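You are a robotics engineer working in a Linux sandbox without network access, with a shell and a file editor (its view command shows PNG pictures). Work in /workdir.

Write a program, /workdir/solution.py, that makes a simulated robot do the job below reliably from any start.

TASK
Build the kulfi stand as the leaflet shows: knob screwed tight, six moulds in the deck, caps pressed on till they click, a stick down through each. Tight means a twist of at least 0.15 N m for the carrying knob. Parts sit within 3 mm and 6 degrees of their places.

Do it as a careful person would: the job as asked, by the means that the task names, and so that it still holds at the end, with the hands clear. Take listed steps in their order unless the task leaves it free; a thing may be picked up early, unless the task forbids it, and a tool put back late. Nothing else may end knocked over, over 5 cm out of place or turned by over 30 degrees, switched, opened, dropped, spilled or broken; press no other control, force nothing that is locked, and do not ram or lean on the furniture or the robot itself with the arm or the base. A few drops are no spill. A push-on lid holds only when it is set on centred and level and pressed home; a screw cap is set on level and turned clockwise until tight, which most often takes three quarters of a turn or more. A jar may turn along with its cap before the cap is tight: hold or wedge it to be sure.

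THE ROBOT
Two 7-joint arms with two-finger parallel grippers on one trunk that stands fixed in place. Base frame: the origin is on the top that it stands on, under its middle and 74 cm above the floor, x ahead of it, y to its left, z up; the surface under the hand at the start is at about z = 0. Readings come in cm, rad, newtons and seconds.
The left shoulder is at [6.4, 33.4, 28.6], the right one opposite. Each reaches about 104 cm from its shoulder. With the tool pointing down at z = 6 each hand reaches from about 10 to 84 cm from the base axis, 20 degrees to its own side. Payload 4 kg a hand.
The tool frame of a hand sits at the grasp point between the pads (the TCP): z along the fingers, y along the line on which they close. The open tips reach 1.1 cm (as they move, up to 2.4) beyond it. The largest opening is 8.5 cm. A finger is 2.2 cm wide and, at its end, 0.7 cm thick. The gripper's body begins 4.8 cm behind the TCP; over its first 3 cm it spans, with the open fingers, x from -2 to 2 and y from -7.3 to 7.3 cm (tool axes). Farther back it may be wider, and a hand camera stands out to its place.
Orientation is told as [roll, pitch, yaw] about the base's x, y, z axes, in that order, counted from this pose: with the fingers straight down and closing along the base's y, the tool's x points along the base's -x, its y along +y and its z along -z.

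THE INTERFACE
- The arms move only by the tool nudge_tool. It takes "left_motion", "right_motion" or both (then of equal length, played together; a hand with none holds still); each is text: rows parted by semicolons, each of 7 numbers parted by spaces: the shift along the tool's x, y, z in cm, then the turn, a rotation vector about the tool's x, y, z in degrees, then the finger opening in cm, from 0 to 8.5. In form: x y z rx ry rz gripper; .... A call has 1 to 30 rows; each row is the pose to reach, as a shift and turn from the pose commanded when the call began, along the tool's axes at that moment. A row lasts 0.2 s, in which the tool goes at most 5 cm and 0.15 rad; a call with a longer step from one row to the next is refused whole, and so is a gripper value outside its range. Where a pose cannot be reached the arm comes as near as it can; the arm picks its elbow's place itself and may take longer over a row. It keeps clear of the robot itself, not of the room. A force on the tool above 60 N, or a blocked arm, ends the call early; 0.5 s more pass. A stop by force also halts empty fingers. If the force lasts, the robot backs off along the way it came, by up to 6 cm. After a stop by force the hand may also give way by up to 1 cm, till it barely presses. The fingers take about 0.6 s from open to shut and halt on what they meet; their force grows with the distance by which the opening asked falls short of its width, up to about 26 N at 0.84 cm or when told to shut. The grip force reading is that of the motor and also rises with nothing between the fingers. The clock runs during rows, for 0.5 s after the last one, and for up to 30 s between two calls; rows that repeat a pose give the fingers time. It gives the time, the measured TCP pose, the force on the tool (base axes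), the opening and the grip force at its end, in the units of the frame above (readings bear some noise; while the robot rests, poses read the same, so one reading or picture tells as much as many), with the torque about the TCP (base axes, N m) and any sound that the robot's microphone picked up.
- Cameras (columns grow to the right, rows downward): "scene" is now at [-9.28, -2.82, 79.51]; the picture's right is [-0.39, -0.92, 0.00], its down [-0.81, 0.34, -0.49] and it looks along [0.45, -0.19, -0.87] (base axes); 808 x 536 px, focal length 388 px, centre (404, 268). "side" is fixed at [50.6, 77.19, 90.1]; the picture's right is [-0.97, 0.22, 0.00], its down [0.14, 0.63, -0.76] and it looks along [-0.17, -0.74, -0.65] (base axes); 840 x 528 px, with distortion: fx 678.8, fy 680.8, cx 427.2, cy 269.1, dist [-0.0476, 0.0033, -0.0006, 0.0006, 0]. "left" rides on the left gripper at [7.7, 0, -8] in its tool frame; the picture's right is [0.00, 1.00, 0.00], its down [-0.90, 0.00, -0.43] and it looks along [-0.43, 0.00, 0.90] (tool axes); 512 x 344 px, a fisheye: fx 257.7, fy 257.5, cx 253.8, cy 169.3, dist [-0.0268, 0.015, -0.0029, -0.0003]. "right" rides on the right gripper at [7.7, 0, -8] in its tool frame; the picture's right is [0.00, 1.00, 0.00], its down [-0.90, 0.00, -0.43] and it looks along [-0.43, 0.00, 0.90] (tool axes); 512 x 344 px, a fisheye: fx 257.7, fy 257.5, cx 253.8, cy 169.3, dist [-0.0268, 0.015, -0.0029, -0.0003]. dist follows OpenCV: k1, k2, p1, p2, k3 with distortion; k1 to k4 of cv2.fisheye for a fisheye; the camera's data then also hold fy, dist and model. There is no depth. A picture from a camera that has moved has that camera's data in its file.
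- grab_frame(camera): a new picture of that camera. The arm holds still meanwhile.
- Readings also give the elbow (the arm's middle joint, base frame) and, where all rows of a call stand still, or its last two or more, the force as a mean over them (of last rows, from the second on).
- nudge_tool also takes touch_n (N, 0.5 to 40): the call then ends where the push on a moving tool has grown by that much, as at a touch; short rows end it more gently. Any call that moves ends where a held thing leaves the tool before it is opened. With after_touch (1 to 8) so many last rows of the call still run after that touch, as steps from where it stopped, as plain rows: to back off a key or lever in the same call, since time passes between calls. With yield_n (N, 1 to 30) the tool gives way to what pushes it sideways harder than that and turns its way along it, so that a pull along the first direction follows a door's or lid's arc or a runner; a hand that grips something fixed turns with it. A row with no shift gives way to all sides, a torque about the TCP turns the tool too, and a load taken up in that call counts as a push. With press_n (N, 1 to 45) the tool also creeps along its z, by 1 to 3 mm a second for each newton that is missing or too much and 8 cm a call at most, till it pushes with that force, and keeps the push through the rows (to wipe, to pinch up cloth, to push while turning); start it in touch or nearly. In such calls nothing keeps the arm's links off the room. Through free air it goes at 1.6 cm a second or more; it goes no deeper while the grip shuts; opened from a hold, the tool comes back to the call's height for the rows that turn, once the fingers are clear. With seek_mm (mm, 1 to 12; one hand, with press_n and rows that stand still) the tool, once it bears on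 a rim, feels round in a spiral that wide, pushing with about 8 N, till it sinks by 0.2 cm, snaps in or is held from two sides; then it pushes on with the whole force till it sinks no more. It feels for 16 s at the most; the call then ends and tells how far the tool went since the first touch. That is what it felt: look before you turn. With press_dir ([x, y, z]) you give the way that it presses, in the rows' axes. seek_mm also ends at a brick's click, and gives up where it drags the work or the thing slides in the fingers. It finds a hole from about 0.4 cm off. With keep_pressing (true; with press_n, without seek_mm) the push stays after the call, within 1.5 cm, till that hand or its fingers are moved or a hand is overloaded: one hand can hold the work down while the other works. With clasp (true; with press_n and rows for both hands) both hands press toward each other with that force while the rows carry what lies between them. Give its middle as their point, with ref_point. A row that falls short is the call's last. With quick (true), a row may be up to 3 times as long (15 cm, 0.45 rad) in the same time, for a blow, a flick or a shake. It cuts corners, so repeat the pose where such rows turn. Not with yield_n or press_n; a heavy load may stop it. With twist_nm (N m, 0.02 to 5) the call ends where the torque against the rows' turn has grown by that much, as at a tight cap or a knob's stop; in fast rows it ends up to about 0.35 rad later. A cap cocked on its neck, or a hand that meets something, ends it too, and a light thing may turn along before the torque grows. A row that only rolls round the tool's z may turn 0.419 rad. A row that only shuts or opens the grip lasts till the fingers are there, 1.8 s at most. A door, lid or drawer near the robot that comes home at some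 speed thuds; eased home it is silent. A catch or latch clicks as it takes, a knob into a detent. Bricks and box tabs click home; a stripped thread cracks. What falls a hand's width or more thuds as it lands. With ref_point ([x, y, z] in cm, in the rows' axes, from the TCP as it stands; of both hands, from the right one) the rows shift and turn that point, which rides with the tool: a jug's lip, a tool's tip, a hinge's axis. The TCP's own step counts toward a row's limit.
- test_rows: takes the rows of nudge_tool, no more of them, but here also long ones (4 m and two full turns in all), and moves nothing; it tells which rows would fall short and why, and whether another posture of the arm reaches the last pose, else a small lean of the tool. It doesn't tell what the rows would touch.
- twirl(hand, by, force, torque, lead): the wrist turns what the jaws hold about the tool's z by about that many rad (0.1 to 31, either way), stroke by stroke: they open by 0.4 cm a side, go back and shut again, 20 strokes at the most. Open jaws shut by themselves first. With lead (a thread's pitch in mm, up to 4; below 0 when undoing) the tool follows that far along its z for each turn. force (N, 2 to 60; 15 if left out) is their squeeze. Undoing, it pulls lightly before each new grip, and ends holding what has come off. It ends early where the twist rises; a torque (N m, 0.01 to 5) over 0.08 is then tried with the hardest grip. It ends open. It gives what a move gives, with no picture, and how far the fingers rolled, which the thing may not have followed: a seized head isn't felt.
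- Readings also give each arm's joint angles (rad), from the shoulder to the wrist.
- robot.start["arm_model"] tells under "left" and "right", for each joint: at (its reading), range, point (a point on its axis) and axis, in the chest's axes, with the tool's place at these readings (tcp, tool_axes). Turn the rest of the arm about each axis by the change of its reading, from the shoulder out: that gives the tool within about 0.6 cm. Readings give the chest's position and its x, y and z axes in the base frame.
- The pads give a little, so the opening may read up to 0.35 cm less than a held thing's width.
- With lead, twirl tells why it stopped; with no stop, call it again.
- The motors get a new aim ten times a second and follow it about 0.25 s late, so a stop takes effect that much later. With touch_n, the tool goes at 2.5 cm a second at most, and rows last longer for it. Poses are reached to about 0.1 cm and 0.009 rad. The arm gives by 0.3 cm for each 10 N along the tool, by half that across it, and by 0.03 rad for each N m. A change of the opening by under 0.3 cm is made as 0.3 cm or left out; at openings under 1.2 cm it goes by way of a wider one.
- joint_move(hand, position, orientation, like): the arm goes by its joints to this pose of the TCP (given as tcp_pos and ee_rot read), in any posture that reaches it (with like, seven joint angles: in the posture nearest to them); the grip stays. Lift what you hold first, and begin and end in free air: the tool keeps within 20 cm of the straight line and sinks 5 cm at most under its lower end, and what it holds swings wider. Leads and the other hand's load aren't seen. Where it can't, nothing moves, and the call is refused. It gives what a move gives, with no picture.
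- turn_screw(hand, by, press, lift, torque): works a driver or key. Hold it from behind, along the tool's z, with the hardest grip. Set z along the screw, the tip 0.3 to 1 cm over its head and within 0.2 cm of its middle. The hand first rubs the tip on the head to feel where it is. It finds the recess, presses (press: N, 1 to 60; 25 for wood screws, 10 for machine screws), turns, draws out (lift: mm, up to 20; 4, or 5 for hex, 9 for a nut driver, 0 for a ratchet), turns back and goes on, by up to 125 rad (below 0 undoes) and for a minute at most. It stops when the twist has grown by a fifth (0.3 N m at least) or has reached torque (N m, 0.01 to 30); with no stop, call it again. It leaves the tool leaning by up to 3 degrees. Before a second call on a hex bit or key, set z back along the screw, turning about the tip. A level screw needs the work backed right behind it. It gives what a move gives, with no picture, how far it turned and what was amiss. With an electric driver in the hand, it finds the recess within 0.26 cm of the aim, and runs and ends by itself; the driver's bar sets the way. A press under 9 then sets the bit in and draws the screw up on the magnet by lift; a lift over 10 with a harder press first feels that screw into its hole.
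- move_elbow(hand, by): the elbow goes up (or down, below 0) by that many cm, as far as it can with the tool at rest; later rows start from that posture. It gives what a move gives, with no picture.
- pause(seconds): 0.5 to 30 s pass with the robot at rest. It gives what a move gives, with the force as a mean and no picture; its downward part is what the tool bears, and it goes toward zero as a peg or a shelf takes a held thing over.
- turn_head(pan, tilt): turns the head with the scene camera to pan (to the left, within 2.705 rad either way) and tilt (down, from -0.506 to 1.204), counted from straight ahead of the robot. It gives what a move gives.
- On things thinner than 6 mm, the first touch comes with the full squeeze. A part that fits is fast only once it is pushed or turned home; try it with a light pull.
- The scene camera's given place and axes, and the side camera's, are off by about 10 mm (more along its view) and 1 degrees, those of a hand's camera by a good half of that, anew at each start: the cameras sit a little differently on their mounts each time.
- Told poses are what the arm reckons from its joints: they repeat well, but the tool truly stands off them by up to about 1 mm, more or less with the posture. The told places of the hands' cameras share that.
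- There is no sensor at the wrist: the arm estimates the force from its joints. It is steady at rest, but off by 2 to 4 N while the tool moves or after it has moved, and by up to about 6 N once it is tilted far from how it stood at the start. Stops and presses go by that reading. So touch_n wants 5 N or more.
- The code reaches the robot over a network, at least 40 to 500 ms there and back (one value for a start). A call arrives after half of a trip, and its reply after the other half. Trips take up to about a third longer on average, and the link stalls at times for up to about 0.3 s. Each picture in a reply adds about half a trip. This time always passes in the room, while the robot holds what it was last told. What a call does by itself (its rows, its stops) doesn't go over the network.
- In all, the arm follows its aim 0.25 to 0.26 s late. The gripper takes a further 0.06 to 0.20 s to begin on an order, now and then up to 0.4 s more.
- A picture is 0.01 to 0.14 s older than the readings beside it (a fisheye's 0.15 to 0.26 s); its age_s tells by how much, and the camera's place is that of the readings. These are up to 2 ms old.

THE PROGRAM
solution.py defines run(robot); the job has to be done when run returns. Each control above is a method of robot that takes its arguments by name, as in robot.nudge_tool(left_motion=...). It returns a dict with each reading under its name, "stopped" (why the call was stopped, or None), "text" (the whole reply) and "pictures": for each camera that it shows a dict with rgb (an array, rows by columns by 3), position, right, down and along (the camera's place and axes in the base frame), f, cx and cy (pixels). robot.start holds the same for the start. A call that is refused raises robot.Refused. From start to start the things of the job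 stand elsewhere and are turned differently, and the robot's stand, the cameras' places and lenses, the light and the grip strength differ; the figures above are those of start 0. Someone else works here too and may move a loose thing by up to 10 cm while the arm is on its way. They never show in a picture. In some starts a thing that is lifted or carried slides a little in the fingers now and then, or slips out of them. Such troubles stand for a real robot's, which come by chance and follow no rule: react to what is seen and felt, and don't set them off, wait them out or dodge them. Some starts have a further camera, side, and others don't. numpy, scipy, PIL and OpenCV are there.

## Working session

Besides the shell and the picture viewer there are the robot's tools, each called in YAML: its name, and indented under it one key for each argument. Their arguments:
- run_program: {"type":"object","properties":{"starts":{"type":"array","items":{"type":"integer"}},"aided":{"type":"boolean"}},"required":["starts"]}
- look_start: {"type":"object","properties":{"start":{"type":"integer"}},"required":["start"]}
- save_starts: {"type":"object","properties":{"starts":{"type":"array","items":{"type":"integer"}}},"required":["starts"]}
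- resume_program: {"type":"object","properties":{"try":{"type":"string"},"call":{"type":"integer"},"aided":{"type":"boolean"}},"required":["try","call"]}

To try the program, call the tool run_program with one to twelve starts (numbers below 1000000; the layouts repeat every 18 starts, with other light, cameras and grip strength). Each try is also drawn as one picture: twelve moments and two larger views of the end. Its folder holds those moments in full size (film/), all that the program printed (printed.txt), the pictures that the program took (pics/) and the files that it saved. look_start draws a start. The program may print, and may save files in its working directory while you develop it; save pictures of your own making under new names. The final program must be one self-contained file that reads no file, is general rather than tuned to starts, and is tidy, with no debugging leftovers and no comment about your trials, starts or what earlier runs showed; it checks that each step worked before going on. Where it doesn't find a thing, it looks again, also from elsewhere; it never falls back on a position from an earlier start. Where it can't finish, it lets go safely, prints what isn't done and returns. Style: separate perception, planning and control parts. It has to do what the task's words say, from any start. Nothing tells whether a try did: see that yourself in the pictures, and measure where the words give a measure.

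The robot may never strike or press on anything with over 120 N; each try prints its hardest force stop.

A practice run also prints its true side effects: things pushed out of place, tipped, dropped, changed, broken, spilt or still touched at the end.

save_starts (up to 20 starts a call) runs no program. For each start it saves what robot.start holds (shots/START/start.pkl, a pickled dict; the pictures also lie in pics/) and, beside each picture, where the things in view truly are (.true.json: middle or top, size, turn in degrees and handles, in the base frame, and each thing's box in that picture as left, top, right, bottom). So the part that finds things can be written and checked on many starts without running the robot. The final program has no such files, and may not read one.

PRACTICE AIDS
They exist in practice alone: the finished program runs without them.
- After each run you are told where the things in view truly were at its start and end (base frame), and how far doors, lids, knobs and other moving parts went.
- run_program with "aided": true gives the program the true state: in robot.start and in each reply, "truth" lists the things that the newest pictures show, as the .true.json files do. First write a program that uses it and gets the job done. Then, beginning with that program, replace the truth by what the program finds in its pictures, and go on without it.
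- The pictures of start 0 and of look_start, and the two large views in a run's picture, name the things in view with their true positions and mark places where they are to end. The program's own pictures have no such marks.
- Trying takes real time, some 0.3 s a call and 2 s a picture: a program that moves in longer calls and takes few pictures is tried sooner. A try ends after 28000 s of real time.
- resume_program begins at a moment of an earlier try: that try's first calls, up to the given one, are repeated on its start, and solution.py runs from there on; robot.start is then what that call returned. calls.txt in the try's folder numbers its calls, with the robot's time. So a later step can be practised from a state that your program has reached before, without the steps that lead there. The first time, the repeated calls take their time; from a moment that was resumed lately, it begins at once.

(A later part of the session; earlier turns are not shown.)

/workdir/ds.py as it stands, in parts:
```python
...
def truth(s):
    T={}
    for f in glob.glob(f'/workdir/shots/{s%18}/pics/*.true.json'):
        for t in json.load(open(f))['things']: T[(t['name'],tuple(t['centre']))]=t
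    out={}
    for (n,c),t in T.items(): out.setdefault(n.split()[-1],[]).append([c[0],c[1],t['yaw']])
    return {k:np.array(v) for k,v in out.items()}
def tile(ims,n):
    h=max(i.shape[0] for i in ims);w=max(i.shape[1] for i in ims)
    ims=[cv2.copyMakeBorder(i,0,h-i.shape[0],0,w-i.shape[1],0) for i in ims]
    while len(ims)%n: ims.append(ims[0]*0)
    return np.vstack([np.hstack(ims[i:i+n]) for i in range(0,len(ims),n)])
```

```bash
cd /workdir && cat src/b_see.py && cat src/c_find.py
```

```text
# ======================================================================================
# Perception
# ======================================================================================

class Eye:
    """What is learnt about one hand camera: how it sits on its mount and how it shows the table."""

    def __init__(self):
        self.mount = np.zeros(6)
        self.table_colours = []

    def table_colour(self, rgb):
        """The table is the bluest thing in view; its colour is the reference for all others."""
        pixels = cv2.blur(rgb, (5, 5))[::4, ::4].reshape(-1, 3)
        pixels = pixels[pixels.mean(axis=1) > 0.6 * np.median(pixels)]
        redness = pixels[:, 0] / (pixels[:, 2] + 1)
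        if len(self.table_colours) < 9:
            self.table_colours.append(np.median(pixels[redness < np.percentile(redness, 25)], axis=0))
        return np.median(self.table_colours, axis=0)

    def calibrate(self, groups):
        """Finds the mount's error that makes the rays of each group of sightings meet."""
        groups = [[s for s in group if s.lens.eye is self] for group in groups]
        groups = [group for group in groups if len(group) > 1]
        used = [s for group in groups for s in group]
        if len(used) < 6:
            return
        index = np.repeat(np.arange(len(groups)), [len(group) for group in groups])
        origins = np.array([s.lens.told.pos for s in used])
        axes = np.array([s.lens.told.axes for s in used])
        rays = np.array([s.ray for s in used])
        heights = np.array([s.z for s in used])
        weight = np.array([1 / s.error for s in used])

        def residuals(mount):
            origin = origins + axes @ mount[:3]
            ray = np.einsum("nij,nj->ni", axes, Rotation.from_rotvec(mount[3:]).apply(rays))
            hits = origin[:, :2] + ray[:, :2] * ((heights - origin[:, 2]) / ray[:, 2])[:, None]
            mean = np.stack([np.bincount(index, weight ** 2 * h) for h in hits.T], axis=1)
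            mean /= np.bincount(index, weight ** 2)[:, None]
            misses = (hits - mean[index]) * weight[:, None]
            return np.concatenate([misses.ravel(), mount[:3] / 0.8, mount[3:] / 0.015])

        for loss, scale in (("soft_l1", 2.0), ("cauchy", 1.5)):
            self.mount = least_squares(residuals, self.mount, loss=loss, f_scale=scale,
                                       x_scale=[1, 1, 1, 0.02, 0.02, 0.02]).x


class Lens:
    """The geometry of one fisheye picture."""

    def __init__(self, picture, eye):
        u, _, vt = np.linalg.svd(np.array([picture["right"], picture["down"], picture["along"]]).T)
        self.told = Pose(np.array(picture["position"], float), u @ vt)
        self.focal = np.array([picture["f"], picture["fy"]])
        self.centre = np.array([picture["cx"], picture["cy"]])
        self.bend = [*np.asarray(picture["dist"])[3::-1], 1.0]
        self.eye = eye

    @property
    def pose(self):
        turn = Rotation.from_rotvec(self.eye.mount[3:]).as_matrix()
        return Pose(self.told.place(self.eye.mount[:3]), self.told.axes @ turn)

    def project(self, points):
        local = self.pose.local(points)
        off_axis = np.maximum(np.hypot(local[..., 0], local[..., 1]), 1e-9)
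        angle = np.minimum(np.arctan2(off_axis, local[..., 2]), 1.6)
        bent = angle * np.polyval(self.bend, angle ** 2)
        return self.centre + self.focal * local[..., :2] * (bent / off_axis)[..., None]


class View:
    """A hand camera's picture in colours relative to the table, without the fingers."""

    RIM = 1.07

    def __init__(self, picture, eye, tool, opening):
        self.lens = Lens(picture, eye)
        self.tool = tool
        rgb = np.asarray(picture["rgb"], np.float32)
        self.image = cv2.GaussianBlur(rgb / eye.table_colour(rgb).astype(np.float32), (0, 0), 0.8)
        rows, columns = np.indices(rgb.shape[:2])
        off_centre = np.linalg.norm((np.dstack([columns, rows]) - self.lens.centre) / self.lens.focal, axis=2)
        self.valid = (off_centre < self.RIM).astype(np.uint8)
        for box in finger_boxes(opening):
            outline = self.lens.project(tool.place(box_points(box, 2.0)))
            cv2.fillConvexPoly(self.valid, cv2.convexHull(outline.astype(np.int32)), 0)
        self.valid = cv2.erode(self.valid, np.ones((7, 7), np.uint8), borderValue=0)

    def sample(self, points):
        """Colours at a two-dimensional array of points, and whether each is in view."""
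        pixels = self.lens.project(points).astype(np.float32)
        colours = cv2.remap(self.image, pixels, None, cv2.INTER_CUBIC, borderMode=cv2.BORDER_REPLICATE)
        return np.maximum(colours, 0), cv2.remap(self.valid, pixels, None, cv2.INTER_NEAREST) > 0


def warmth(colours):
    """0 for the table, about 0.4 for grey and black, 1 for wood and 1.6 for the caps."""
    return np.log((colours[..., 0] + 0.05) / (colours[..., 2] + 0.04))


class Plan:
    """A view redrawn from straight above, true to scale at one height."""

    def __init__(self, view, z, centre, half, coarse=False):
        eye = view.lens.pose.pos
        drop = eye[2] - z
        self.step = 0.5 if coarse else float(np.clip(np.hypot(drop, distance(eye, centre)) / 200, 0.1, 0.22))
        self.ticks = np.arange(-half, half, self.step)
        self.xy = np.asarray(centre) + np.dstack(np.meshgrid(self.ticks, self.ticks, indexing="ij"))
        self.colours, self.valid = view.sample(at_height(self.xy, z))
        self.valid &= np.linalg.norm(self.xy - eye[:2], axis=2) < 1.35 * drop
        self.warmth = warmth(self.colours)
        self.light = self.colours.mean(axis=2)

    def kernel(self, radius):
        ticks = np.arange(-int(radius / self.step) - 1, int(radius / self.step) + 2) * self.step
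        x, y = np.meshgrid(ticks, ticks, indexing="ij")
        return np.hypot(x, y), np.arctan2(y, x)

    @staticmethod
    def spread(values, kernel):
        return cv2.filter2D(values.astype(np.float32), -1, kernel.astype(np.float32),
                            borderType=cv2.BORDER_CONSTANT)

    def average(self, values, kernel):
        """The mean of what is seen under a kernel; what isn't seen counts as table."""
        return self.spread(values * self.valid, kernel / kernel.sum())

    def edge_field(self):
        """Doubled direction of the edges, of length near 1 wherever there is an edge at all."""
        logs = cv2.GaussianBlur(np.log(self.colours + 0.1), (0, 0), 0.8)
        gx, gy = np.gradient(logs, axis=(0, 1))
        power = (gx ** 2 + gy ** 2).sum(axis=2)
        floor = 5 * np.median(power[self.valid]) if self.valid.any() else 1.0
        scale = self.valid / (power + floor + 1e-9)
        return (gx ** 2 - gy ** 2).sum(axis=2) * scale, 2 * (gx * gy).sum(axis=2) * scale

    def rings(self, radius):
        """For each cell, the share of a circle round it that runs along edges."""
        across, along = self.edge_field()
        span, angle = self.kernel(radius + 3 * self.step)
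        ring = np.exp(-0.5 * ((span - radius) / (0.8 * self.step)) ** 2)
        ring /= ring.sum()
        return self.spread(across, ring * np.cos(2 * angle)) + self.spread(along, ring * np.sin(2 * angle))

    def band(self, cell, inner, outer, values):
        """The values seen between two radii round a cell."""
        reach = int(outer / self.step) + 1
        near = tuple(slice(max(c - reach, 0), c + reach + 1) for c in cell)
        span = np.linalg.norm(self.xy[near] - self.xy[cell], axis=2)
        return values[near][self.valid[near] & (span >= inner) & (span <= outer)]

    def peaks(self, score, least, apart):
        top = maximum_filter(score, int(2 * apart / self.step) | 1)
        cells = [tuple(c) for c in np.argwhere((score == top) & (score > least))]
        return sorted(cells, key=lambda c: -score[c])


@dataclass
class Sighting:
    """One fit of a thing's outline. It is kept as a ray, so it profits from later calibration."""
    kind: Kind
    lens: Lens
    ray: np.ndarray
    z: float
    yaw: float
    growth: float
    support: float
    seen: float

    @property
    def xy(self):
        pose = self.lens.pose
        way = pose.axes @ self.ray
        return (pose.pos + way * (self.z - pose.pos[2]) / way[2])[:2]

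    @property
    def error(self):
        stretch = self.ray @ self.ray / (self.lens.told.pos[2] - self.z)
        return (0.03 + 0.0015 * stretch) / self.seen


def drum_outline(radius, count, centre=(0.0, 0.0), hollow=False):
    """Points, outward normals and the side on which the material lies."""
    normals = unit(np.arange(count) * 2 * np.pi / count)
    return centre + radius * normals, -normals if hollow else normals


def outline_of(kind):
    """Points of a kind's outline about its middle, and their normals away from the material."""
    if kind is BLOCK:
        points, normals = [], []
        for axis, side in product((0, 1), (-1, 1)):
            edge = np.zeros((int(5 * BLOCK_HALF[1 - axis]), 2))
            edge[:, 1 - axis] = np.linspace(-0.9, 0.9, len(edge)) * BLOCK_HALF[1 - axis]
            edge[:, axis] = side * BLOCK_HALF[axis]
            points.append(edge)
            normals.append(np.tile(side * np.eye(2)[axis], (len(edge), 1)))
        return np.vstack(points), np.vstack(normals)
    drums = [drum_outline(kind.radius, 160 if kind.radius > 5 else 72)]
    if kind is DECK:
        drums += [drum_outline(HOLE_RADIUS, 40, centre, hollow=True) for centre in hole_offsets(0.0)]
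    return np.vstack([d[0] for d in drums]), np.vstack([d[1] for d in drums])


def edge_strength(kind, slope):
    """How well a change of colour, going outward, suits the outline of a kind."""
    if kind in (CAP, BLOCK):
        return slope @ [-0.6, 0.0, 1.0]
    if kind in (MOULD, KNOB):
        return slope.mean(axis=-1)
    return np.linalg.norm(slope, axis=-1)


def fit_outline(view, kind, xy, foot=0.0, yaw=0.0, slack=0.5):
    """Lays the outline of a kind onto the edges near a guess. None if too little of it is in view."""
    points, normals = outline_of(kind)
    eye = view.lens.pose.pos
    middle = foot + (kind.low + kind.high) / 2
    pixel = np.linalg.norm(at_height(xy, middle) - eye) / view.lens.focal[0]
    state = np.array([*xy, yaw, 0.0])
    for reach in (max(slack, 3 * pixel), max(slack / 2, 2.5 * pixel), 2.2 * pixel, 2.2 * pixel):
        arms, outward = turned(points, state[2]), turned(normals, state[2])
        rim = state[:2] + arms + state[3] * outward
        far_side = ((rim - eye[:2]) * outward).sum(axis=1) > 0
        steps = np.linspace(-reach, reach, int(6 * reach / pixel) | 1)
        probes = at_height(rim[:, None] + steps[:, None] * outward[:, None],
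                           foot + np.where(far_side, kind.high, kind.low)[:, None])
        colours, valid = view.sample(probes)
        valid = valid.all(axis=1)
        if valid.mean() < 0.3:
            return None
        strength = edge_strength(kind, np.gradient(colours, steps, axis=1)) * pixel
        best = strength.argmax(axis=1)
        peak = strength.max(axis=1)
        ridge = np.maximum(strength - 0.7 * peak[:, None], 0) * (abs(steps - steps[best, None]) < 1.5 * pixel)
        shift = (ridge * steps).sum(axis=1) / (ridge.sum(axis=1) + 1e-9)
        usable = valid & (peak > 0.02) & (best > 0) & (best < len(steps) - 1)
        turning = arms[:, 0] * outward[:, 1] - arms[:, 1] * outward[:, 0]
        design = np.column_stack([outward, turning, np.ones(len(rim))])
        weight = usable.astype(float)
        for scale in np.geomspace(reach, 0.4 * pixel, 6):
            change = np.linalg.solve((design.T * weight) @ design + np.diag([0.01, 0.01, 0.01, 0.3]),
                                     (design.T * weight) @ shift)
            miss = shift - design @ change
            weight = usable / (1 + (miss / scale) ** 2)
        state += change
    support = (usable & (abs(miss) < 0.8 * pixel + 0.02)).sum() / valid.sum()
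    ray = view.lens.pose.local(at_height(state[:2], middle))
    return Sighting(kind, view.lens, ray, middle, state[2], state[3], support, valid.mean())


def middle_of(values):
    return np.median(values) if len(values) else np.nan


def guess_caps(plan):
    for cell in plan.peaks(plan.rings(CAP.radius), 0.35, 2.0):
        if middle_of(plan.band(cell, 0.9, 2.1, plan.warmth)) > 1.15 and \
                middle_of(plan.band(cell, 2.9, 3.6, plan.warmth)) < 0.7:
            yield plan.xy[cell], 0.0


def guess_moulds(plan):
    for cell in plan.peaks(plan.rings(MOULD.radius), 0.35, 2.0):
        if middle_of(plan.band(cell, 0.0, 1.8, plan.light)) < 0.6 and \
                0.1 < middle_of(plan.band(cell, 0.0, 1.8, plan.warmth)) < 0.75:
            yield plan.xy[cell], 0.0


def guess_knobs(plan):
    span, _ = plan.kernel(3.2)
    inside, outside = span < 1.4, (span > 2.2) & (span < 3.2)
    shade = np.log(plan.light + 0.1) - 1.5 * np.clip(plan.warmth, 0, 0.35)
    score = plan.average(shade, outside) - plan.average(shade, inside)
    for cell in plan.peaks(score * plan.valid, 0.45, 2.0):
        if 0.15 < middle_of(plan.band(cell, 0.0, 1.2, plan.warmth)) < 0.6:
            yield plan.xy[cell], 0.0


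def guess_discs(plan, holed):
    """The base and the deck are equally large; the deck has six holes."""
    rim, holes = plan.rings(BASE.radius), plan.rings(HOLE_RADIUS)
    yaws = np.radians(np.arange(0, 60, 2))
    for cell in plan.peaks(rim, 0.25, 3.0)[:6]:
        cells = np.array(cell) + np.array([hole_offsets(yaw) for yaw in yaws]) / plan.step
        score = map_coordinates(holes, np.moveaxis(cells, -1, 0), order=1).mean(axis=1)
        if holed == (score.max() > 0.2) and 0.15 < middle_of(plan.band(cell, 2.0, 8.5, plan.warmth)) < 0.6:
            yield plan.xy[cell], yaws[score.argmax()] * holed


def guess_blocks(plan):
    wood = (plan.warmth > 0.7) & (plan.warmth < 1.35)
    span, angle = plan.kernel(11.0)
    yaws = np.radians(np.arange(-90, 90, 6))
    scores = []
    for yaw in yaws:
        beyond = (abs(span[..., None] * unit(angle - yaw)) - BLOCK_HALF).max(axis=2)
        scores.append(plan.average(wood, beyond < 0) - plan.average(wood, (beyond > 0.5) & (beyond < 2.5)))
    scores = np.array(scores)
    for cell in plan.peaks(scores.max(axis=0) * plan.valid, 0.5, 6.0):
        yield plan.xy[cell], yaws[scores[:, cell[0], cell[1]].argmax()]


GUESSES = {CAP: guess_caps, MOULD: guess_moulds, KNOB: guess_knobs, BLOCK: guess_blocks,
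           BASE: lambda plan: guess_discs(plan, False), DECK: lambda plan: guess_discs(plan, True)}


def find(view, kind, centre, half, foot=0.0):
    """All upright things of a kind whose middle lies within half of centre."""
    coarse = kind is BLOCK
    plan = Plan(view, foot + (kind.low + kind.high) / 2, centre, half + kind.radius + 1.5, coarse)
    found = []
    for xy, yaw in GUESSES[kind](plan):
        fit = fit_outline(view, kind, xy, foot, yaw, slack=1.2 if coarse else 0.5)
        if fit is not None and all(distance(fit.xy, other.xy) > 1.0 for other in found):
            found.append(fit)
    return found
```

```bash
cd /workdir && cat lib.py ds.py t_find.py t_stat.py && cat base.py
```

```text
import glob as _g
exec(''.join(open(f).read() for f in sorted(_g.glob('/workdir/src/[a-y]_*.py'))))
from ds import *
np.set_printoptions(precision=2,suppress=True,linewidth=200)
CAM=Pose(np.array([7.7,0,-8.]),np.array([[0,1,0],[-.904,0,-.4275],[-.4275,0,.904]]).T)
def mk(f,eye,opening=8.5):
    d=pic(f);L=Lens(d,eye);R=L.told.axes@CAM.axes.T;tool=Pose(L.told.pos-R@CAM.pos,R);return View(d,eye,tool,opening)
"""Offline helpers: pictures of runs and true layouts."""
import json,glob,numpy as np,cv2
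def pic(f):
    d=json.load(open(f[:-4]+'.json'));d['rgb']=cv2.imread(f)[...,::-1].copy();return d
def truth(s):
    T={}
    for f in glob.glob(f'/workdir/shots/{s%18}/pics/*.true.json'):
        for t in json.load(open(f))['things']: T[(t['name'],tuple(t['centre']))]=t
    out={}
    for (n,c),t in T.items(): out.setdefault(n.split()[-1],[]).append([c[0],c[1],t['yaw']])
    return {k:np.array(v) for k,v in out.items()}
def tile(ims,n):
    h=max(i.shape[0] for i in ims);w=max(i.shape[1] for i in ims)
    ims=[cv2.copyMakeBorder(i,0,h-i.shape[0],0,w-i.shape[1],0) for i in ims]
    while len(ims)%n: ims.append(ims[0]*0)
    return np.vstack([np.hstack(ims[i:i+n]) for i in range(0,len(ims),n)])
from lib import *
import time,pickle
rows=[]
t=time.time()
for s in range(1,13):
    T=truth(s);T['block']=T['stick'].mean(0)[None]
    for h in HANDS:
        eye=Eye();fs=sorted(glob.glob(f'runs/011_start{s}/pics/*{h}.png'))[1:]
        V=[mk(f,eye) for f in fs]
        for i,v in enumerate(V):
            c=v.lens.pose.pos[:2]-unit(v.tool.heading)*12
            for k in (BASE,DECK,KNOB,MOULD,CAP,BLOCK):
                for f in find(v,k,c,32):
                    d=min(distance(f.xy,p) for p in T[k.name])
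                    rows.append((s,h[0],i,k.name,*f.xy,d,f.growth,f.support,f.seen,f.error))
print(time.time()-t)
pickle.dump(rows,open('v/rows.pkl','wb'))
import pickle,numpy as np
np.set_printoptions(precision=2,suppress=True,linewidth=200)
rows=pickle.load(open('v/rows.pkl','rb'))
for k in('base','deck','knob','mould','cap','block'):
    R=[r for r in rows if r[3]==k];A=np.array([r[6:] for r in R]);ok=A[:,0]<2.5
    P=lambda a:np.percentile(a,[1,5,25,50,75,95,99]) if len(a) else None
    print(k,'true',ok.sum(),'growth',P(A[ok,1]),'support',P(A[ok,2]),'seen',P(A[ok,3]))
    print('   false',(~ok).sum(),'growth',P(A[~ok,1]),'support',P(A[~ok,2]))
    if k!='cap':
        bad=[r for r in R if r[6]>2.5 and r[8]>.6 and abs(r[7])<.25]
        print('   bad',len(bad),[(r[0],r[1],r[2],round(r[4]),round(r[5]),round(float(r[7]),2),round(float(r[8]),2),round(float(r[9]),1)) for r in bad[:14]])
import numpy as np, cv2, pickle, time
from scipy.spatial.transform import Rotation as Rot
R0=np.diag([-1.,1,-1])
def Rz(a): return Rot.from_euler('z',a).as_matrix()
def Ry(a): return Rot.from_euler('y',a).as_matrix()
def ori(r=0,p=0,y=0): return Rot.from_euler('xyz',[r,p,y]).as_matrix()@R0
def dn(yaw,tilt=0): return Rz(yaw)@Ry(tilt)@R0
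def wrap(a): return (a+np.pi)%(2*np.pi)-np.pi
def ik(name,p,R):
    s=1 if name=='right' else -1
    S=np.array([6,-33.*s,28.58]);W=np.array(p)-30.95*R[:,2]-S
    az=np.arctan2(W[1],W[0]);r=np.hypot(W[0],W[1]);d=np.linalg.norm(W);a,b=42.08,31.43
    c=(d*d-a*a-b*b)/(2*a*b)
    q4=np.arccos(np.clip(c,-1,1));q2=np.arctan2(r,W[2])-np.arctan2(b*np.sin(q4),a+b*np.cos(q4))
    M=(Rz(az)@Ry(q2+q4)).T@R@Rz(np.pi)
    a5=np.arctan2(M[1,2],M[0,2]);q6=np.arccos(np.clip(M[2,2],-1,1))
    if abs(a5)>np.pi/2: a5=wrap(a5+np.pi);q6=-q6
    N=(Rz(a5)@Ry(q6)).T@M;a7=np.arctan2(N[1,0],N[0,0])
    return [s*az,q2,0,q4,-s*a5,q6,-s*a7]
class Arm:
    def __init__(s,robot,name):
        s.r=robot;s.n=name
        st=robot.start;s.o=st
        s.p=np.array(st[name+'_tcp_pos'],float);s.R=ori(*st[name+'_ee_rot']);s.g=min(8.5,st[name+'_width'])
    def rows(s,p,R,g,step=4.0):
        d=s.R.T@(np.array(p)-s.p); rv=Rot.from_matrix(s.R.T@R).as_rotvec()
        n=int(max(1,np.ceil(np.linalg.norm(d)/step),np.ceil(np.linalg.norm(rv)/0.14)))
        return [[*(d*k/n),*np.degrees(rv*k/n),g] for k in range(1,n+1)]
    def rep(s,tag,o,t):
        s.o=o;n=s.n
        print(n[0],tag,'->',o[n+'_tcp_pos'],o[n+'_ee_rot'],'F',o[n+'_force'],'M',o[n+'_moment'],'w',o[n+'_width'],o[n+'_grasp_force'],'q',np.round(o[n+'_joint angles'],2).tolist(),'t',o['time'],(o['stopped'] or '')[:90])
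        known=('time','left_','right_','chest','head pan','left joints','right joints','truth')
        for l in o['text'].split('\n'):
            if not l.startswith(known) and not l.startswith('stopped in'): print('     |',l[:400])
    def sync(s):
        s.p=np.array(s.o[s.n+'_tcp_pos'],float);s.R=ori(*s.o[s.n+'_ee_rot'])
    def txt(s,rows): return '; '.join(' '.join('%.4f'%v for v in r) for r in rows)
    def go(s,p=None,R=None,g=None,step=4.0,hold=0,**kw):
        p=s.p if p is None else np.array(p,float);R=s.R if R is None else R;g=s.g if g is None else g
        rows=s.rows(p,R,g,step); rows+= [rows[-1]]*hold
        t=time.time()
        o=s.r.nudge_tool(**{s.n+'_motion':s.txt(rows)},**kw)
        s.p=p;s.R=R;s.g=g
        s.rep('go %s g%s %s'%(np.round(p,2),g,kw or ''),o,t)
        if o['stopped'] or np.linalg.norm(o[s.n+'_tcp_pos']-p)>.5 or 'press_n' in kw: s.sync()
        return o
    def by(s,dx=0,dy=0,dz=0,**kw): return s.go(s.p+[dx,dy,dz],**kw)
    def test(s,p,R):
        o=s.r.test_rows(**{s.n+'_motion':s.txt(s.rows(p,R,s.g))});print('test',p,o)
    def jm(s,p,R):
        q=ik(s.n,p,R);t=time.time()
        try: o=s.r.joint_move(hand=s.n,position=[float(v) for v in p],orientation=Rot.from_matrix(R@R0).as_euler('xyz').tolist(),like=[float(v) for v in q])
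        except s.r.Refused as e:
            print('refused',p,np.round(q,2),e);return None
        s.p=np.array(p,float);s.R=R
        s.rep('jm %s like %s'%(np.round(p,2),np.round(q,2).tolist()),o,t);return o
    def shot(s,cam=None):
        o=s.r.grab_frame(camera=cam or s.n);return o['pictures'][cam or s.n]
    def lookat(s,target,yaw,dist,elev):
        R=dn(yaw,-(np.pi/2-elev-0.445));al=R@np.array([-0.43,0,.9])
        return np.array(target)-dist*al-R@np.array([7.7,0,-8]),R
    def fly(s,p,yaw,tilt=0,g=None):
        S=np.array([6,-33. if s.n=='right' else 33]);g=s.g if g is None else g
        def cyl(p,R):
            d=p[:2]-S;az=np.arctan2(d[1],d[0]);y=np.arctan2(-R[0,1],R[1,1]);t=np.arcsin(R[2,0])
            return np.array([az,np.hypot(*d),p[2],wrap(y-az+np.pi),t])
        p=np.array(p,float);a=cyl(s.p,s.R);b=cyl(p,dn(yaw,tilt))
        def pose(c): return np.array([*(S+c[1]*np.array([np.cos(c[0]),np.sin(c[0])])),c[2]]),dn(c[3]+c[0]-np.pi,c[4])
        d=b-a;n=int(np.ceil(max(np.hypot(np.hypot(d[0]*max(a[1],b[1]),d[1]),d[2])/4,np.hypot(d[3]+d[0],d[4])/.14,abs(d[0])/.14,.1)))
        P=[pose(a+d*k/n) for k in range(1,n+1)]
        for i in range(0,n,20):
            rows=[[*(s.R.T@(q-s.p)),*np.degrees(Rot.from_matrix(s.R.T@R).as_rotvec()),g] for q,R in P[i:i+20]]
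            t=time.time();o=s.r.nudge_tool(**{s.n+'_motion':s.txt(rows)});s.p,s.R=P[i:i+20][-1];s.g=g
            s.rep('fly %s'%np.round(s.p,2),o,t)
            if np.linalg.norm(o[s.n+'_tcp_pos']-s.p)>.5: s.sync();print('SHORT')
        return o
    def fine(s,p,tol=.04):
        for i in range(4):
            e=np.array(p)-s.o[s.n+'_tcp_pos']
            if np.hypot(*e[:2])<tol: break
            s.go(s.p+e)
    def call(s,name,**kw):
        t=time.time();o=getattr(s.r,name)(**kw);s.rep(name+str(kw),o,t);s.sync();return o
def tr(o,*names):
    for t in o.get('truth',[]):
        if any(n in t['name'] for n in names): print('     T',{k:v for k,v in t.items() if k not in('box','size')})
def yaws(o): return [(t['name'][-4:],t['yaw'],t['foot_top_z'][0]) for t in o.get('truth',[]) if t['name'][-4:] in('base','deck','knob')]
def roll(A,ang,dz=0,g=None,step=.41,hold=0,**kw):
    g=A.g if g is None else g;n=int(np.ceil(abs(ang)/step));t=time.time()
    rows=[[0,0,dz*k/n,0,0,np.degrees(ang*k/n),g] for k in range(1,n+1)];rows+=[rows[-1]]*hold
    o=A.r.nudge_tool(**{A.n+'_motion':A.txt(rows)},**kw);A.g=g;A.rep('roll %.2f %s'%(ang,kw or ''),o,t);A.sync();print('      ',yaws(o));return o
```

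View /workdir/start0/pics/000_scene.png

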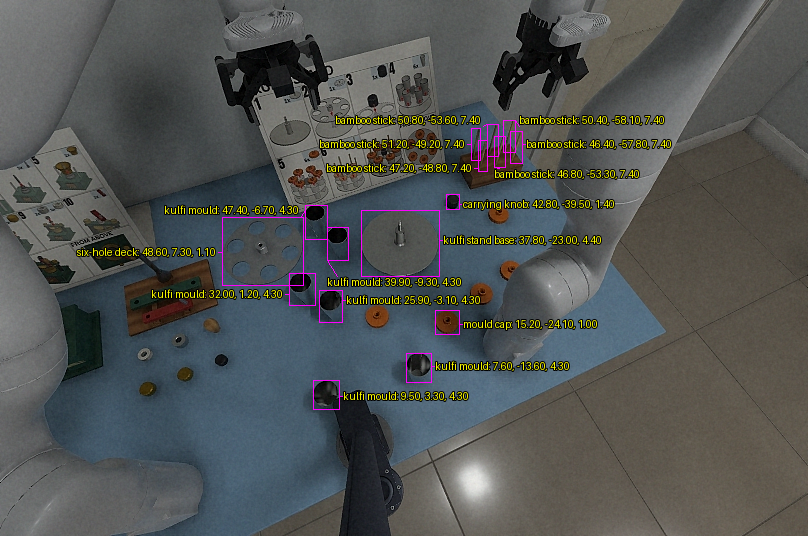

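```bash
cd /workdir && ls runs/011_start1 runs/011_start1/pics && cat e3.py e1.py e2.py show.py && cat runs/011_start1/pics/001*.json | head -40; cat shots/1/pics/000_scene.true.json | head -c 2500
```

```text
runs/011_start1:
calls.txt
film
film.png
pics
printed.txt
solution.py

runs/011_start1/pics:
000_left.json
000_left.png
000_right.json
000_right.png
000_scene.json
000_scene.png
000_side.json
000_side.png
006_scene.json
006_scene.png
007_right.json
007_right.png
009_right.json
009_right.png
012_right.json
012_right.png
014_right.json
014_right.png
016_right.json
016_right.png
019_right.json
019_right.png
021_right.json
021_right.png
024_right.json
024_right.png
028_left.json
028_left.png
030_left.json
030_left.png
033_left.json
033_left.png
035_left.json
035_left.png
038_left.json
038_left.png
040_left.json
040_left.png
043_left.json
043_left.png
045_left.json
045_left.png
def run(robot):
    L=Arm(robot,'left');A=Arm(robot,'right')
    def pose(arm,az,r,z,tw):
        s=1 if arm.n=='right' else -1
        a=np.radians(az)*s
        return [6+r*np.cos(a),-33*s+r*np.sin(a),z],a+s*tw+np.pi
    for arm in (L,A):
        if arm.p[2]<36: arm.by(dz=36-arm.p[2])
        p,y=pose(arm,-75,36,34,0);arm.jm(p,dn(y))
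    A.shot('scene')
    for arm in (A,L):
        arm.shot()
        for v in ((-42,48,32,0),(-35,36,26,1.4),(-5,44,32,0),(8,32,26,-1.4),(35,48,32,0),(42,36,26,1.4),(58,32,30,0)):
            arm.fly(*pose(arm,*v));arm.shot()
        arm.fly(*pose(arm,-75,36,34,0))
def near(o,name,p):
    ts=[t for t in o.get('truth',[]) if name in t['name']]
    if ts:
        t=min(ts,key=lambda t:np.hypot(*(np.array(t['centre'][:2])-p[:2])));print('     T',t['name'],t['centre'],t['tilt'],t['foot_top_z'])
def free(A):
    A.sync()
def run(robot):
    A=Arm(robot,'right')
    c=(34.72,-48.0);H=np.array([41.75,-17.75])
    A.fly([*c,20],2.0,g=4);A.go([*c,6]);A.shot();A.go([*c,3.6]);A.shot();A.go(g=0,hold=1);A.shot();A.go(g=4,hold=1)
    A.go([*c,3.6],dn(3.57));A.fine([*c,3.6]);A.shot();A.go(g=0,hold=1);A.shot();A.by(dz=-1,touch_n=6);A.shot();A.by(dz=10);A.sync();A.shot()
    A.fly([*H,16],3.57);A.fine([*H,16]);A.shot();A.go([*H,14]);A.fine([*H,14]);A.shot()
    for off in ((0,0),(.1,0),(-.1,0),(0,.1),(0,-.1),(.2,0),(-.2,0),(0,.2),(0,-.2),(0,0)):
        print('OFF',off)
        A.go([*(H+off),13.2]);A.fine([*(H+off),13.2]);A.by(dz=-2.5,touch_n=5);A.shot();near(A.o,'mould',H)
        A.by(dz=1.5);A.sync()
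    A.go([*H,13.2]);A.fine([*H,13.2]);A.by(dz=-2.5,touch_n=5)
    for f in (8,12,16,20,25,30):
        o=robot.nudge_tool(right_motion='0 0 0 0 0 0 0;'*7+'0 0 0 0 0 0 0',press_n=f);A.rep('press %d'%f,o,0)
        if 'click' in o['text']: break
    A.shot();A.sync();near(A.o,'mould',H)
    A.go(g=4,hold=1);A.by(dz=3);A.shot();A.by(dz=5);A.shot()
def near(o,name,p):
    ts=[t for t in o.get('truth',[]) if name in t['name']]
    if ts:
        t=min(ts,key=lambda t:np.hypot(*(np.array(t['centre'][:2])-p[:2])));print('     T',t['name'],t['centre'],t['tilt'],t['foot_top_z'])
def run(robot):
    A=Arm(robot,'right')
    c=(47.2,-48.8);H=np.array([41.85,-17.65])
    A.fly([*c,22],1.5,g=2.5);A.shot();A.go([*c,17.5]);A.fine([*c,17.5]);A.shot();A.go([*c,13.8]);A.shot();A.go(g=0,hold=1);A.shot();A.go([*c,27]);A.shot();near(A.o,'stick',c)
    A.fly([*H,27],3.0);A.shot();A.go([*H,24.5]);A.fine([*H,24.5]);A.shot();near(A.o,'stick',H)
    for off in ((0,0),(.2,0),(-.2,0),(0,.2),(0,-.2),(.35,0),(-.35,0),(0,.35),(0,-.35)):
        print('OFF',off)
        A.go([*(H+off),24.2]);A.fine([*(H+off),24.2],.07);A.by(dz=-2.8,touch_n=5);A.shot();near(A.o,'stick',H)
        A.go([*A.p[:2],24.2]);A.sync()
    A.go([*H,24.2]);A.fine([*H,24.2])
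    for k in range(12):
        o=A.by(dz=-1,touch_n=6,hold=1);near(A.o,'stick',H)
        if k%3==0: A.shot()
        if o['stopped']: break
    for f in (6,10,14):
        o=robot.nudge_tool(right_motion='0 0 0 0 0 0 0;'*7+'0 0 0 0 0 0 0',press_n=f);A.rep('press %d'%f,o,0);near(A.o,'stick',H)
    A.shot();A.sync()
    A.go(g=2.5,hold=1);A.by(dz=4);A.shot();A.by(dz=5);A.shot();near(A.o,'stick',H)
import json,glob,pickle
for s in range(18):
    d=pickle.load(open(f'shots/{s}/start.pkl','rb'))
    T={}
    for f in glob.glob(f'shots/{s}/pics/*.true.json'):
        for t in json.load(open(f))['things']:
            T[(t['name'],tuple(t['centre']))]=t
    print('==',s,list(d['pictures']),d['left_tcp_pos'],d['right_tcp_pos'],d['head pan, tilt'],d['chest position'],d['arm_model']['left']['point'][0],d['arm_model']['right']['point'][0])
    names=sorted(set(k[0] for k in T))
    for n in names:
        ts=[t for k,t in T.items() if k[0]==n]
        print('  ',n,set(tuple(t['size']) for t in ts),[(*t['centre'][:2],t['yaw']) if n!='kulfi mould' and n!='bamboo stick' else tuple(t['centre'][:2]) for t in ts], set(tuple(t['foot_top_z']) for t in ts), set(t['tilt'] for t in ts))
{"time_s": 0.0, "things": [{"name": "kulfi stand base", "centre": [34.9, -19.8, 4.4], "size": [18.4, 18.4, 8.8], "yaw": -89.0, "tilt": 0, "foot_top_z": [0.0, 8.8], "box": [361, 181, 433, 243]}, {"name": "six-hole deck", "centre": [45.3, 6.9, 1.1], "size": [18.4, 18.4, 2.2], "yaw": -91.0, "tilt": 0, "foot_top_z": [0.0, 2.2], "box": [248, 184, 321, 247]}, {"name": "kulfi mould", "centre": [9.7, -12.1, 4.3], "size": [4.4, 4.4, 8.5], "yaw": 161.0, "tilt": 0, "foot_top_z": [0.0, 8.5], "box": [399, 289, 420, 316]}, {"name": "bamboo stick", "centre": [39.4, -38.8, 7.4], "size": [0.6, 0.6, 13.5], "yaw": 96.0, "tilt":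 0, "foot_top_z": [0.6, 14.1], "box": [457, 137, 465, 165]}, {"name": "kulfi mould", "centre": [48.5, -12.6, 4.3], "size": [4.4, 4.4, 8.5], "yaw": 166.0, "tilt": 0, "foot_top_z": [0.0, 8.5], "box": [339, 152, 358, 184]}, {"name": "bamboo stick", "centre": [39.8, -43.2, 7.4], "size": [0.6, 0.6, 13.5], "yaw": 96.0, "tilt": 0, "foot_top_z": [0.6, 14.1], "box": [471, 130, 481, 159]}, {"name": "kulfi mould", "centre": [29.6, 5.4, 4.3], "size": [4.4, 4.4, 8.5], "yaw": -44.0, "tilt": 0, "foot_top_z": [0.0, 8.5], "box": [290, 240, 315, 269]}, {"name": "bamboo stick", "centre": [40.2, -47.7, 7.4], "size": [0.6, 0.6, 13.5], "yaw": 96.0, "tilt": 0, "foot_top_z": [0.6, 14.1], "box": [486, 123, 497, 152]}, {"name": "kulfi mould", "centre": [27.8, -4.0, 4.3], "size": [4.4, 4.4, 8.5], "yaw": 117.0, "tilt": 0, "foot_top_z": [0.0, 8.5], "box": [333, 232, 354, 261]}, {"name": "bamboo stick", "centre": [43.3, -38.4, 7.4], "size": [0.6, 0.6, 13.5], "yaw": 96.0, "tilt": 0, "foot_top_z": [0.6, 14.1], "box": [449, 125, 456, 155]}, {"name": "kulfi mould", "centre": [28.5, -36.4, 4.3], "size": [4.4, 4.4, 8.5], "yaw": -134.0, "tilt": 0, "foot_top_z": [0.0, 8.5], "box": [461, 183, 481, 214]}, {"name": "bamboo stick", "centre": [43.8, -42.8, 7.4], "size": [0.6, 0.6, 13.5], "yaw": 96.0, "tilt": 0, "foot_top_z": [0.6, 14.1], "box": [463, 119, 472, 148]}, {"name": "kulfi mould", "centre": [10.9, -1.9, 4.3], "size": [4.4, 4.4, 8.5], "yaw": -61.0, "tilt": 0, "foot_top_z": [0.0, 8.5], "box": [350, 302, 372, 327]}, {"name": "bamboo stick", "centre": [44.2, -47.3, 7.4], "size": [0.6, 0.6, 13.5], "yaw": 96.0, "tilt": 0, "foot_top_z": [0.6, 14.1], "box": [478, 112, 487, 142]}, {"name": "carrying knob", "centre": [12.4, -42.6, 1.4], "size": [3.0, 3.0, 2.8], "yaw": 106.0, "tilt": 0, "foot_top_z": [0.0, 2.8]},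 {"name": "mould cap", "centre": [50.9, -31.3, 1.0], "size": [5.0, 5.0, 2.0], "yaw":cat: 'runs/011_start1/pics/001*.json': No such file or directory
```

```bash
cd /workdir && python -c "
from ds import *
fs=sorted(glob.glob('runs/011_start1/pics/*right.png'))[1:]+sorted(glob.glob('runs/011_start1/pics/*left.png'))[-4:]
cv2.imwrite('v/a.png',tile([cv2.imread(f) for f in fs],3))
for s in range(18):
    T=truth(s)
    print(s,'base',T['base'][0,:2],'deck',T['deck'][0,:2],'knob',T.get('knob',np.zeros((1,3)))[0,:2],'block',T['stick'].mean(0)[:2].round(),'moulds',[tuple(int(round(v)) for v in m[:2]) for m in T['mould']])
"; cat runs/011_start1/calls.txt | cut -c1-100 | head -50
```

```text
0 base [ 37.8 -23. ] deck [48.6  7.3] knob [ 42.8 -39.5] block [ 49. -53.] moulds [(8, -14), (47, -7), (10, 3), (32, 1), (40, -9), (26, -3)]
1 base [ 34.9 -19.8] deck [45.3  6.9] knob [ 12.4 -42.6] block [ 42. -43.] moulds [(10, -12), (48, -13), (30, 5), (28, -4), (28, -36), (11, -2)]
2 base [42.   0.9] deck [41.6 33.4] knob [ 31.1 -12.4] block [ 45. -22.] moulds [(14, 8), (10, 22), (24, 38), (36, 19), (27, 8), (26, 15)]
3 base [ 37.4 -17.7] deck [45.3 12.2] knob [49.6 -2.6] block [ 46. -38.] moulds [(25, 21), (12, -4), (4, 8), (22, 1), (23, 8), (43, -2)]
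4 base [ 41.7 -30.2] deck [47.7  1.3] knob [ 25.8 -32.6] block [ 45. -50.] moulds [(26, -17), (26, -26), (16, -14), (26, 8), (26, -5), (11, 0)]
5 base [ 39.5 -41.4] deck [45.5 -7.4] knob [ 51.5 -75.8] block [ 44. -62.] moulds [(35, -23), (15, -6), (25, -25), (29, -9), (22, -34), (13, -21)]
6 base [35.6 -6. ] deck [43.1 27.2] knob [44.8  9.4] block [ 38. -32.] moulds [(12, 0), (14, 20), (17, 13), (21, 0), (37, 10), (25, 20)]
7 base [ 40.9 -30. ] deck [48.4  1.8] knob [ 51.8 -44. ] block [ 44. -53.] moulds [(24, 5), (18, -10), (28, -8), (40, -13), (49, -13), (26, -20)]
8 base [ 36.8 -29. ] deck [42.7  2.4] knob [ 55.8 -59.3] block [ 46. -54.] moulds [(18, -18), (31, -13), (1, -13), (15, -36), (39, -12), (24, 0)]
9 base [39.5 -9.2] deck [49.5 23.2] knob [ 46.4 -27.8] block [ 37. -36.] moulds [(34, 10), (41, 6), (30, 22), (18, -7), (14, 6), (22, 10)]
10 base [ 39.7 -54.1] deck [ 48.4 -17.3] knob [ 46.9 -35.8] block [ 45. -75.] moulds [(14, -21), (35, -33), (28, -13), (24, -29), (17, -8), (24, -43)]
11 base [ 40.3 -20.8] deck [51.4 13.1] knob [ 13.4 -40.1] block [ 47. -41.] moulds [(25, -25), (30, 4), (8, 18), (26, -35), (40, -4), (24, -7)]
12 base [ 37.8 -38. ] deck [52.5 -7.5] knob [ 36.3 -63.1] block [ 46. -62.] moulds [(20, -32), (24, -20), (31, -10), (11, -22), (38, -25), (23, -9)]
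13 base [ 37.8 -38. ] deck [47.8 -8.2] knob [ 12.  -42.4] block [ 49. -63.] moulds [(19, -29), (30, -15), (12, -9), (23, -36), (44, -23), (31, -24)]
14 base [ 41. -25.] deck [43.   0.1] knob [ 49.4 -47.6] block [ 39. -45.] moulds [(18, -14), (14, -24), (26, -34), (24, 1), (21, -26), (15, 8)]
15 base [ 37.8 -18. ] deck [46.8 11.5] knob [ 55.3 -46.3] block [ 42. -45.] moulds [(21, -14), (20, -4), (10, 7), (31, 5), (33, 18), (12, 16)]
16 base [ 41.2 -14.3] deck [48.5 12.2] knob [ 21.2 -27.1] block [ 45. -40.] moulds [(32, 4), (19, -11), (14, 3), (14, -21), (24, 1), (28, 19)]
17 base [41.5  0.1] deck [50.3 32.6] knob [ 28.3 -23.4] block [ 44. -21.] moulds [(29, 17), (29, 25), (17, 39), (9, 13), (9, 23), (23, 0)]
1 7.6 s joint_move
2 8.6 s nudge_tool
3 16.3 s joint_move
4 16.4 s grab_frame
5 16.5 s grab_frame
6 18.8 s nudge_tool
7 18.9 s grab_frame
8 21.7 s nudge_tool
9 21.8 s grab_frame
10 23.8 s nudge_tool
11 23.9 s grab_frame
12 26.4 s nudge_tool
13 26.4 s grab_frame
14 29.9 s nudge_tool
15 30.0 s grab_frame
16 32.8 s nudge_tool
17 32.9 s grab_frame
18 35.3 s nudge_tool
19 35.4 s grab_frame
20 40.8 s nudge_tool
21 41.8 s nudge_tool
22 41.8 s grab_frame
23 44.8 s nudge_tool
24 44.9 s grab_frame
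25 48.5 s nudge_tool
26 48.6 s grab_frame
27 51.4 s nudge_tool
28 51.5 s grab_frame
29 54.7 s nudge_tool
30 54.8 s grab_frame
31 58.2 s nudge_tool
32 58.3 s grab_frame
33 61.1 s nudge_tool
34 61.2 s grab_frame
35 63.7 s nudge_tool
36 63.8 s grab_frame
37 68.6 s nudge_tool
38 69.4 s nudge_tool
```

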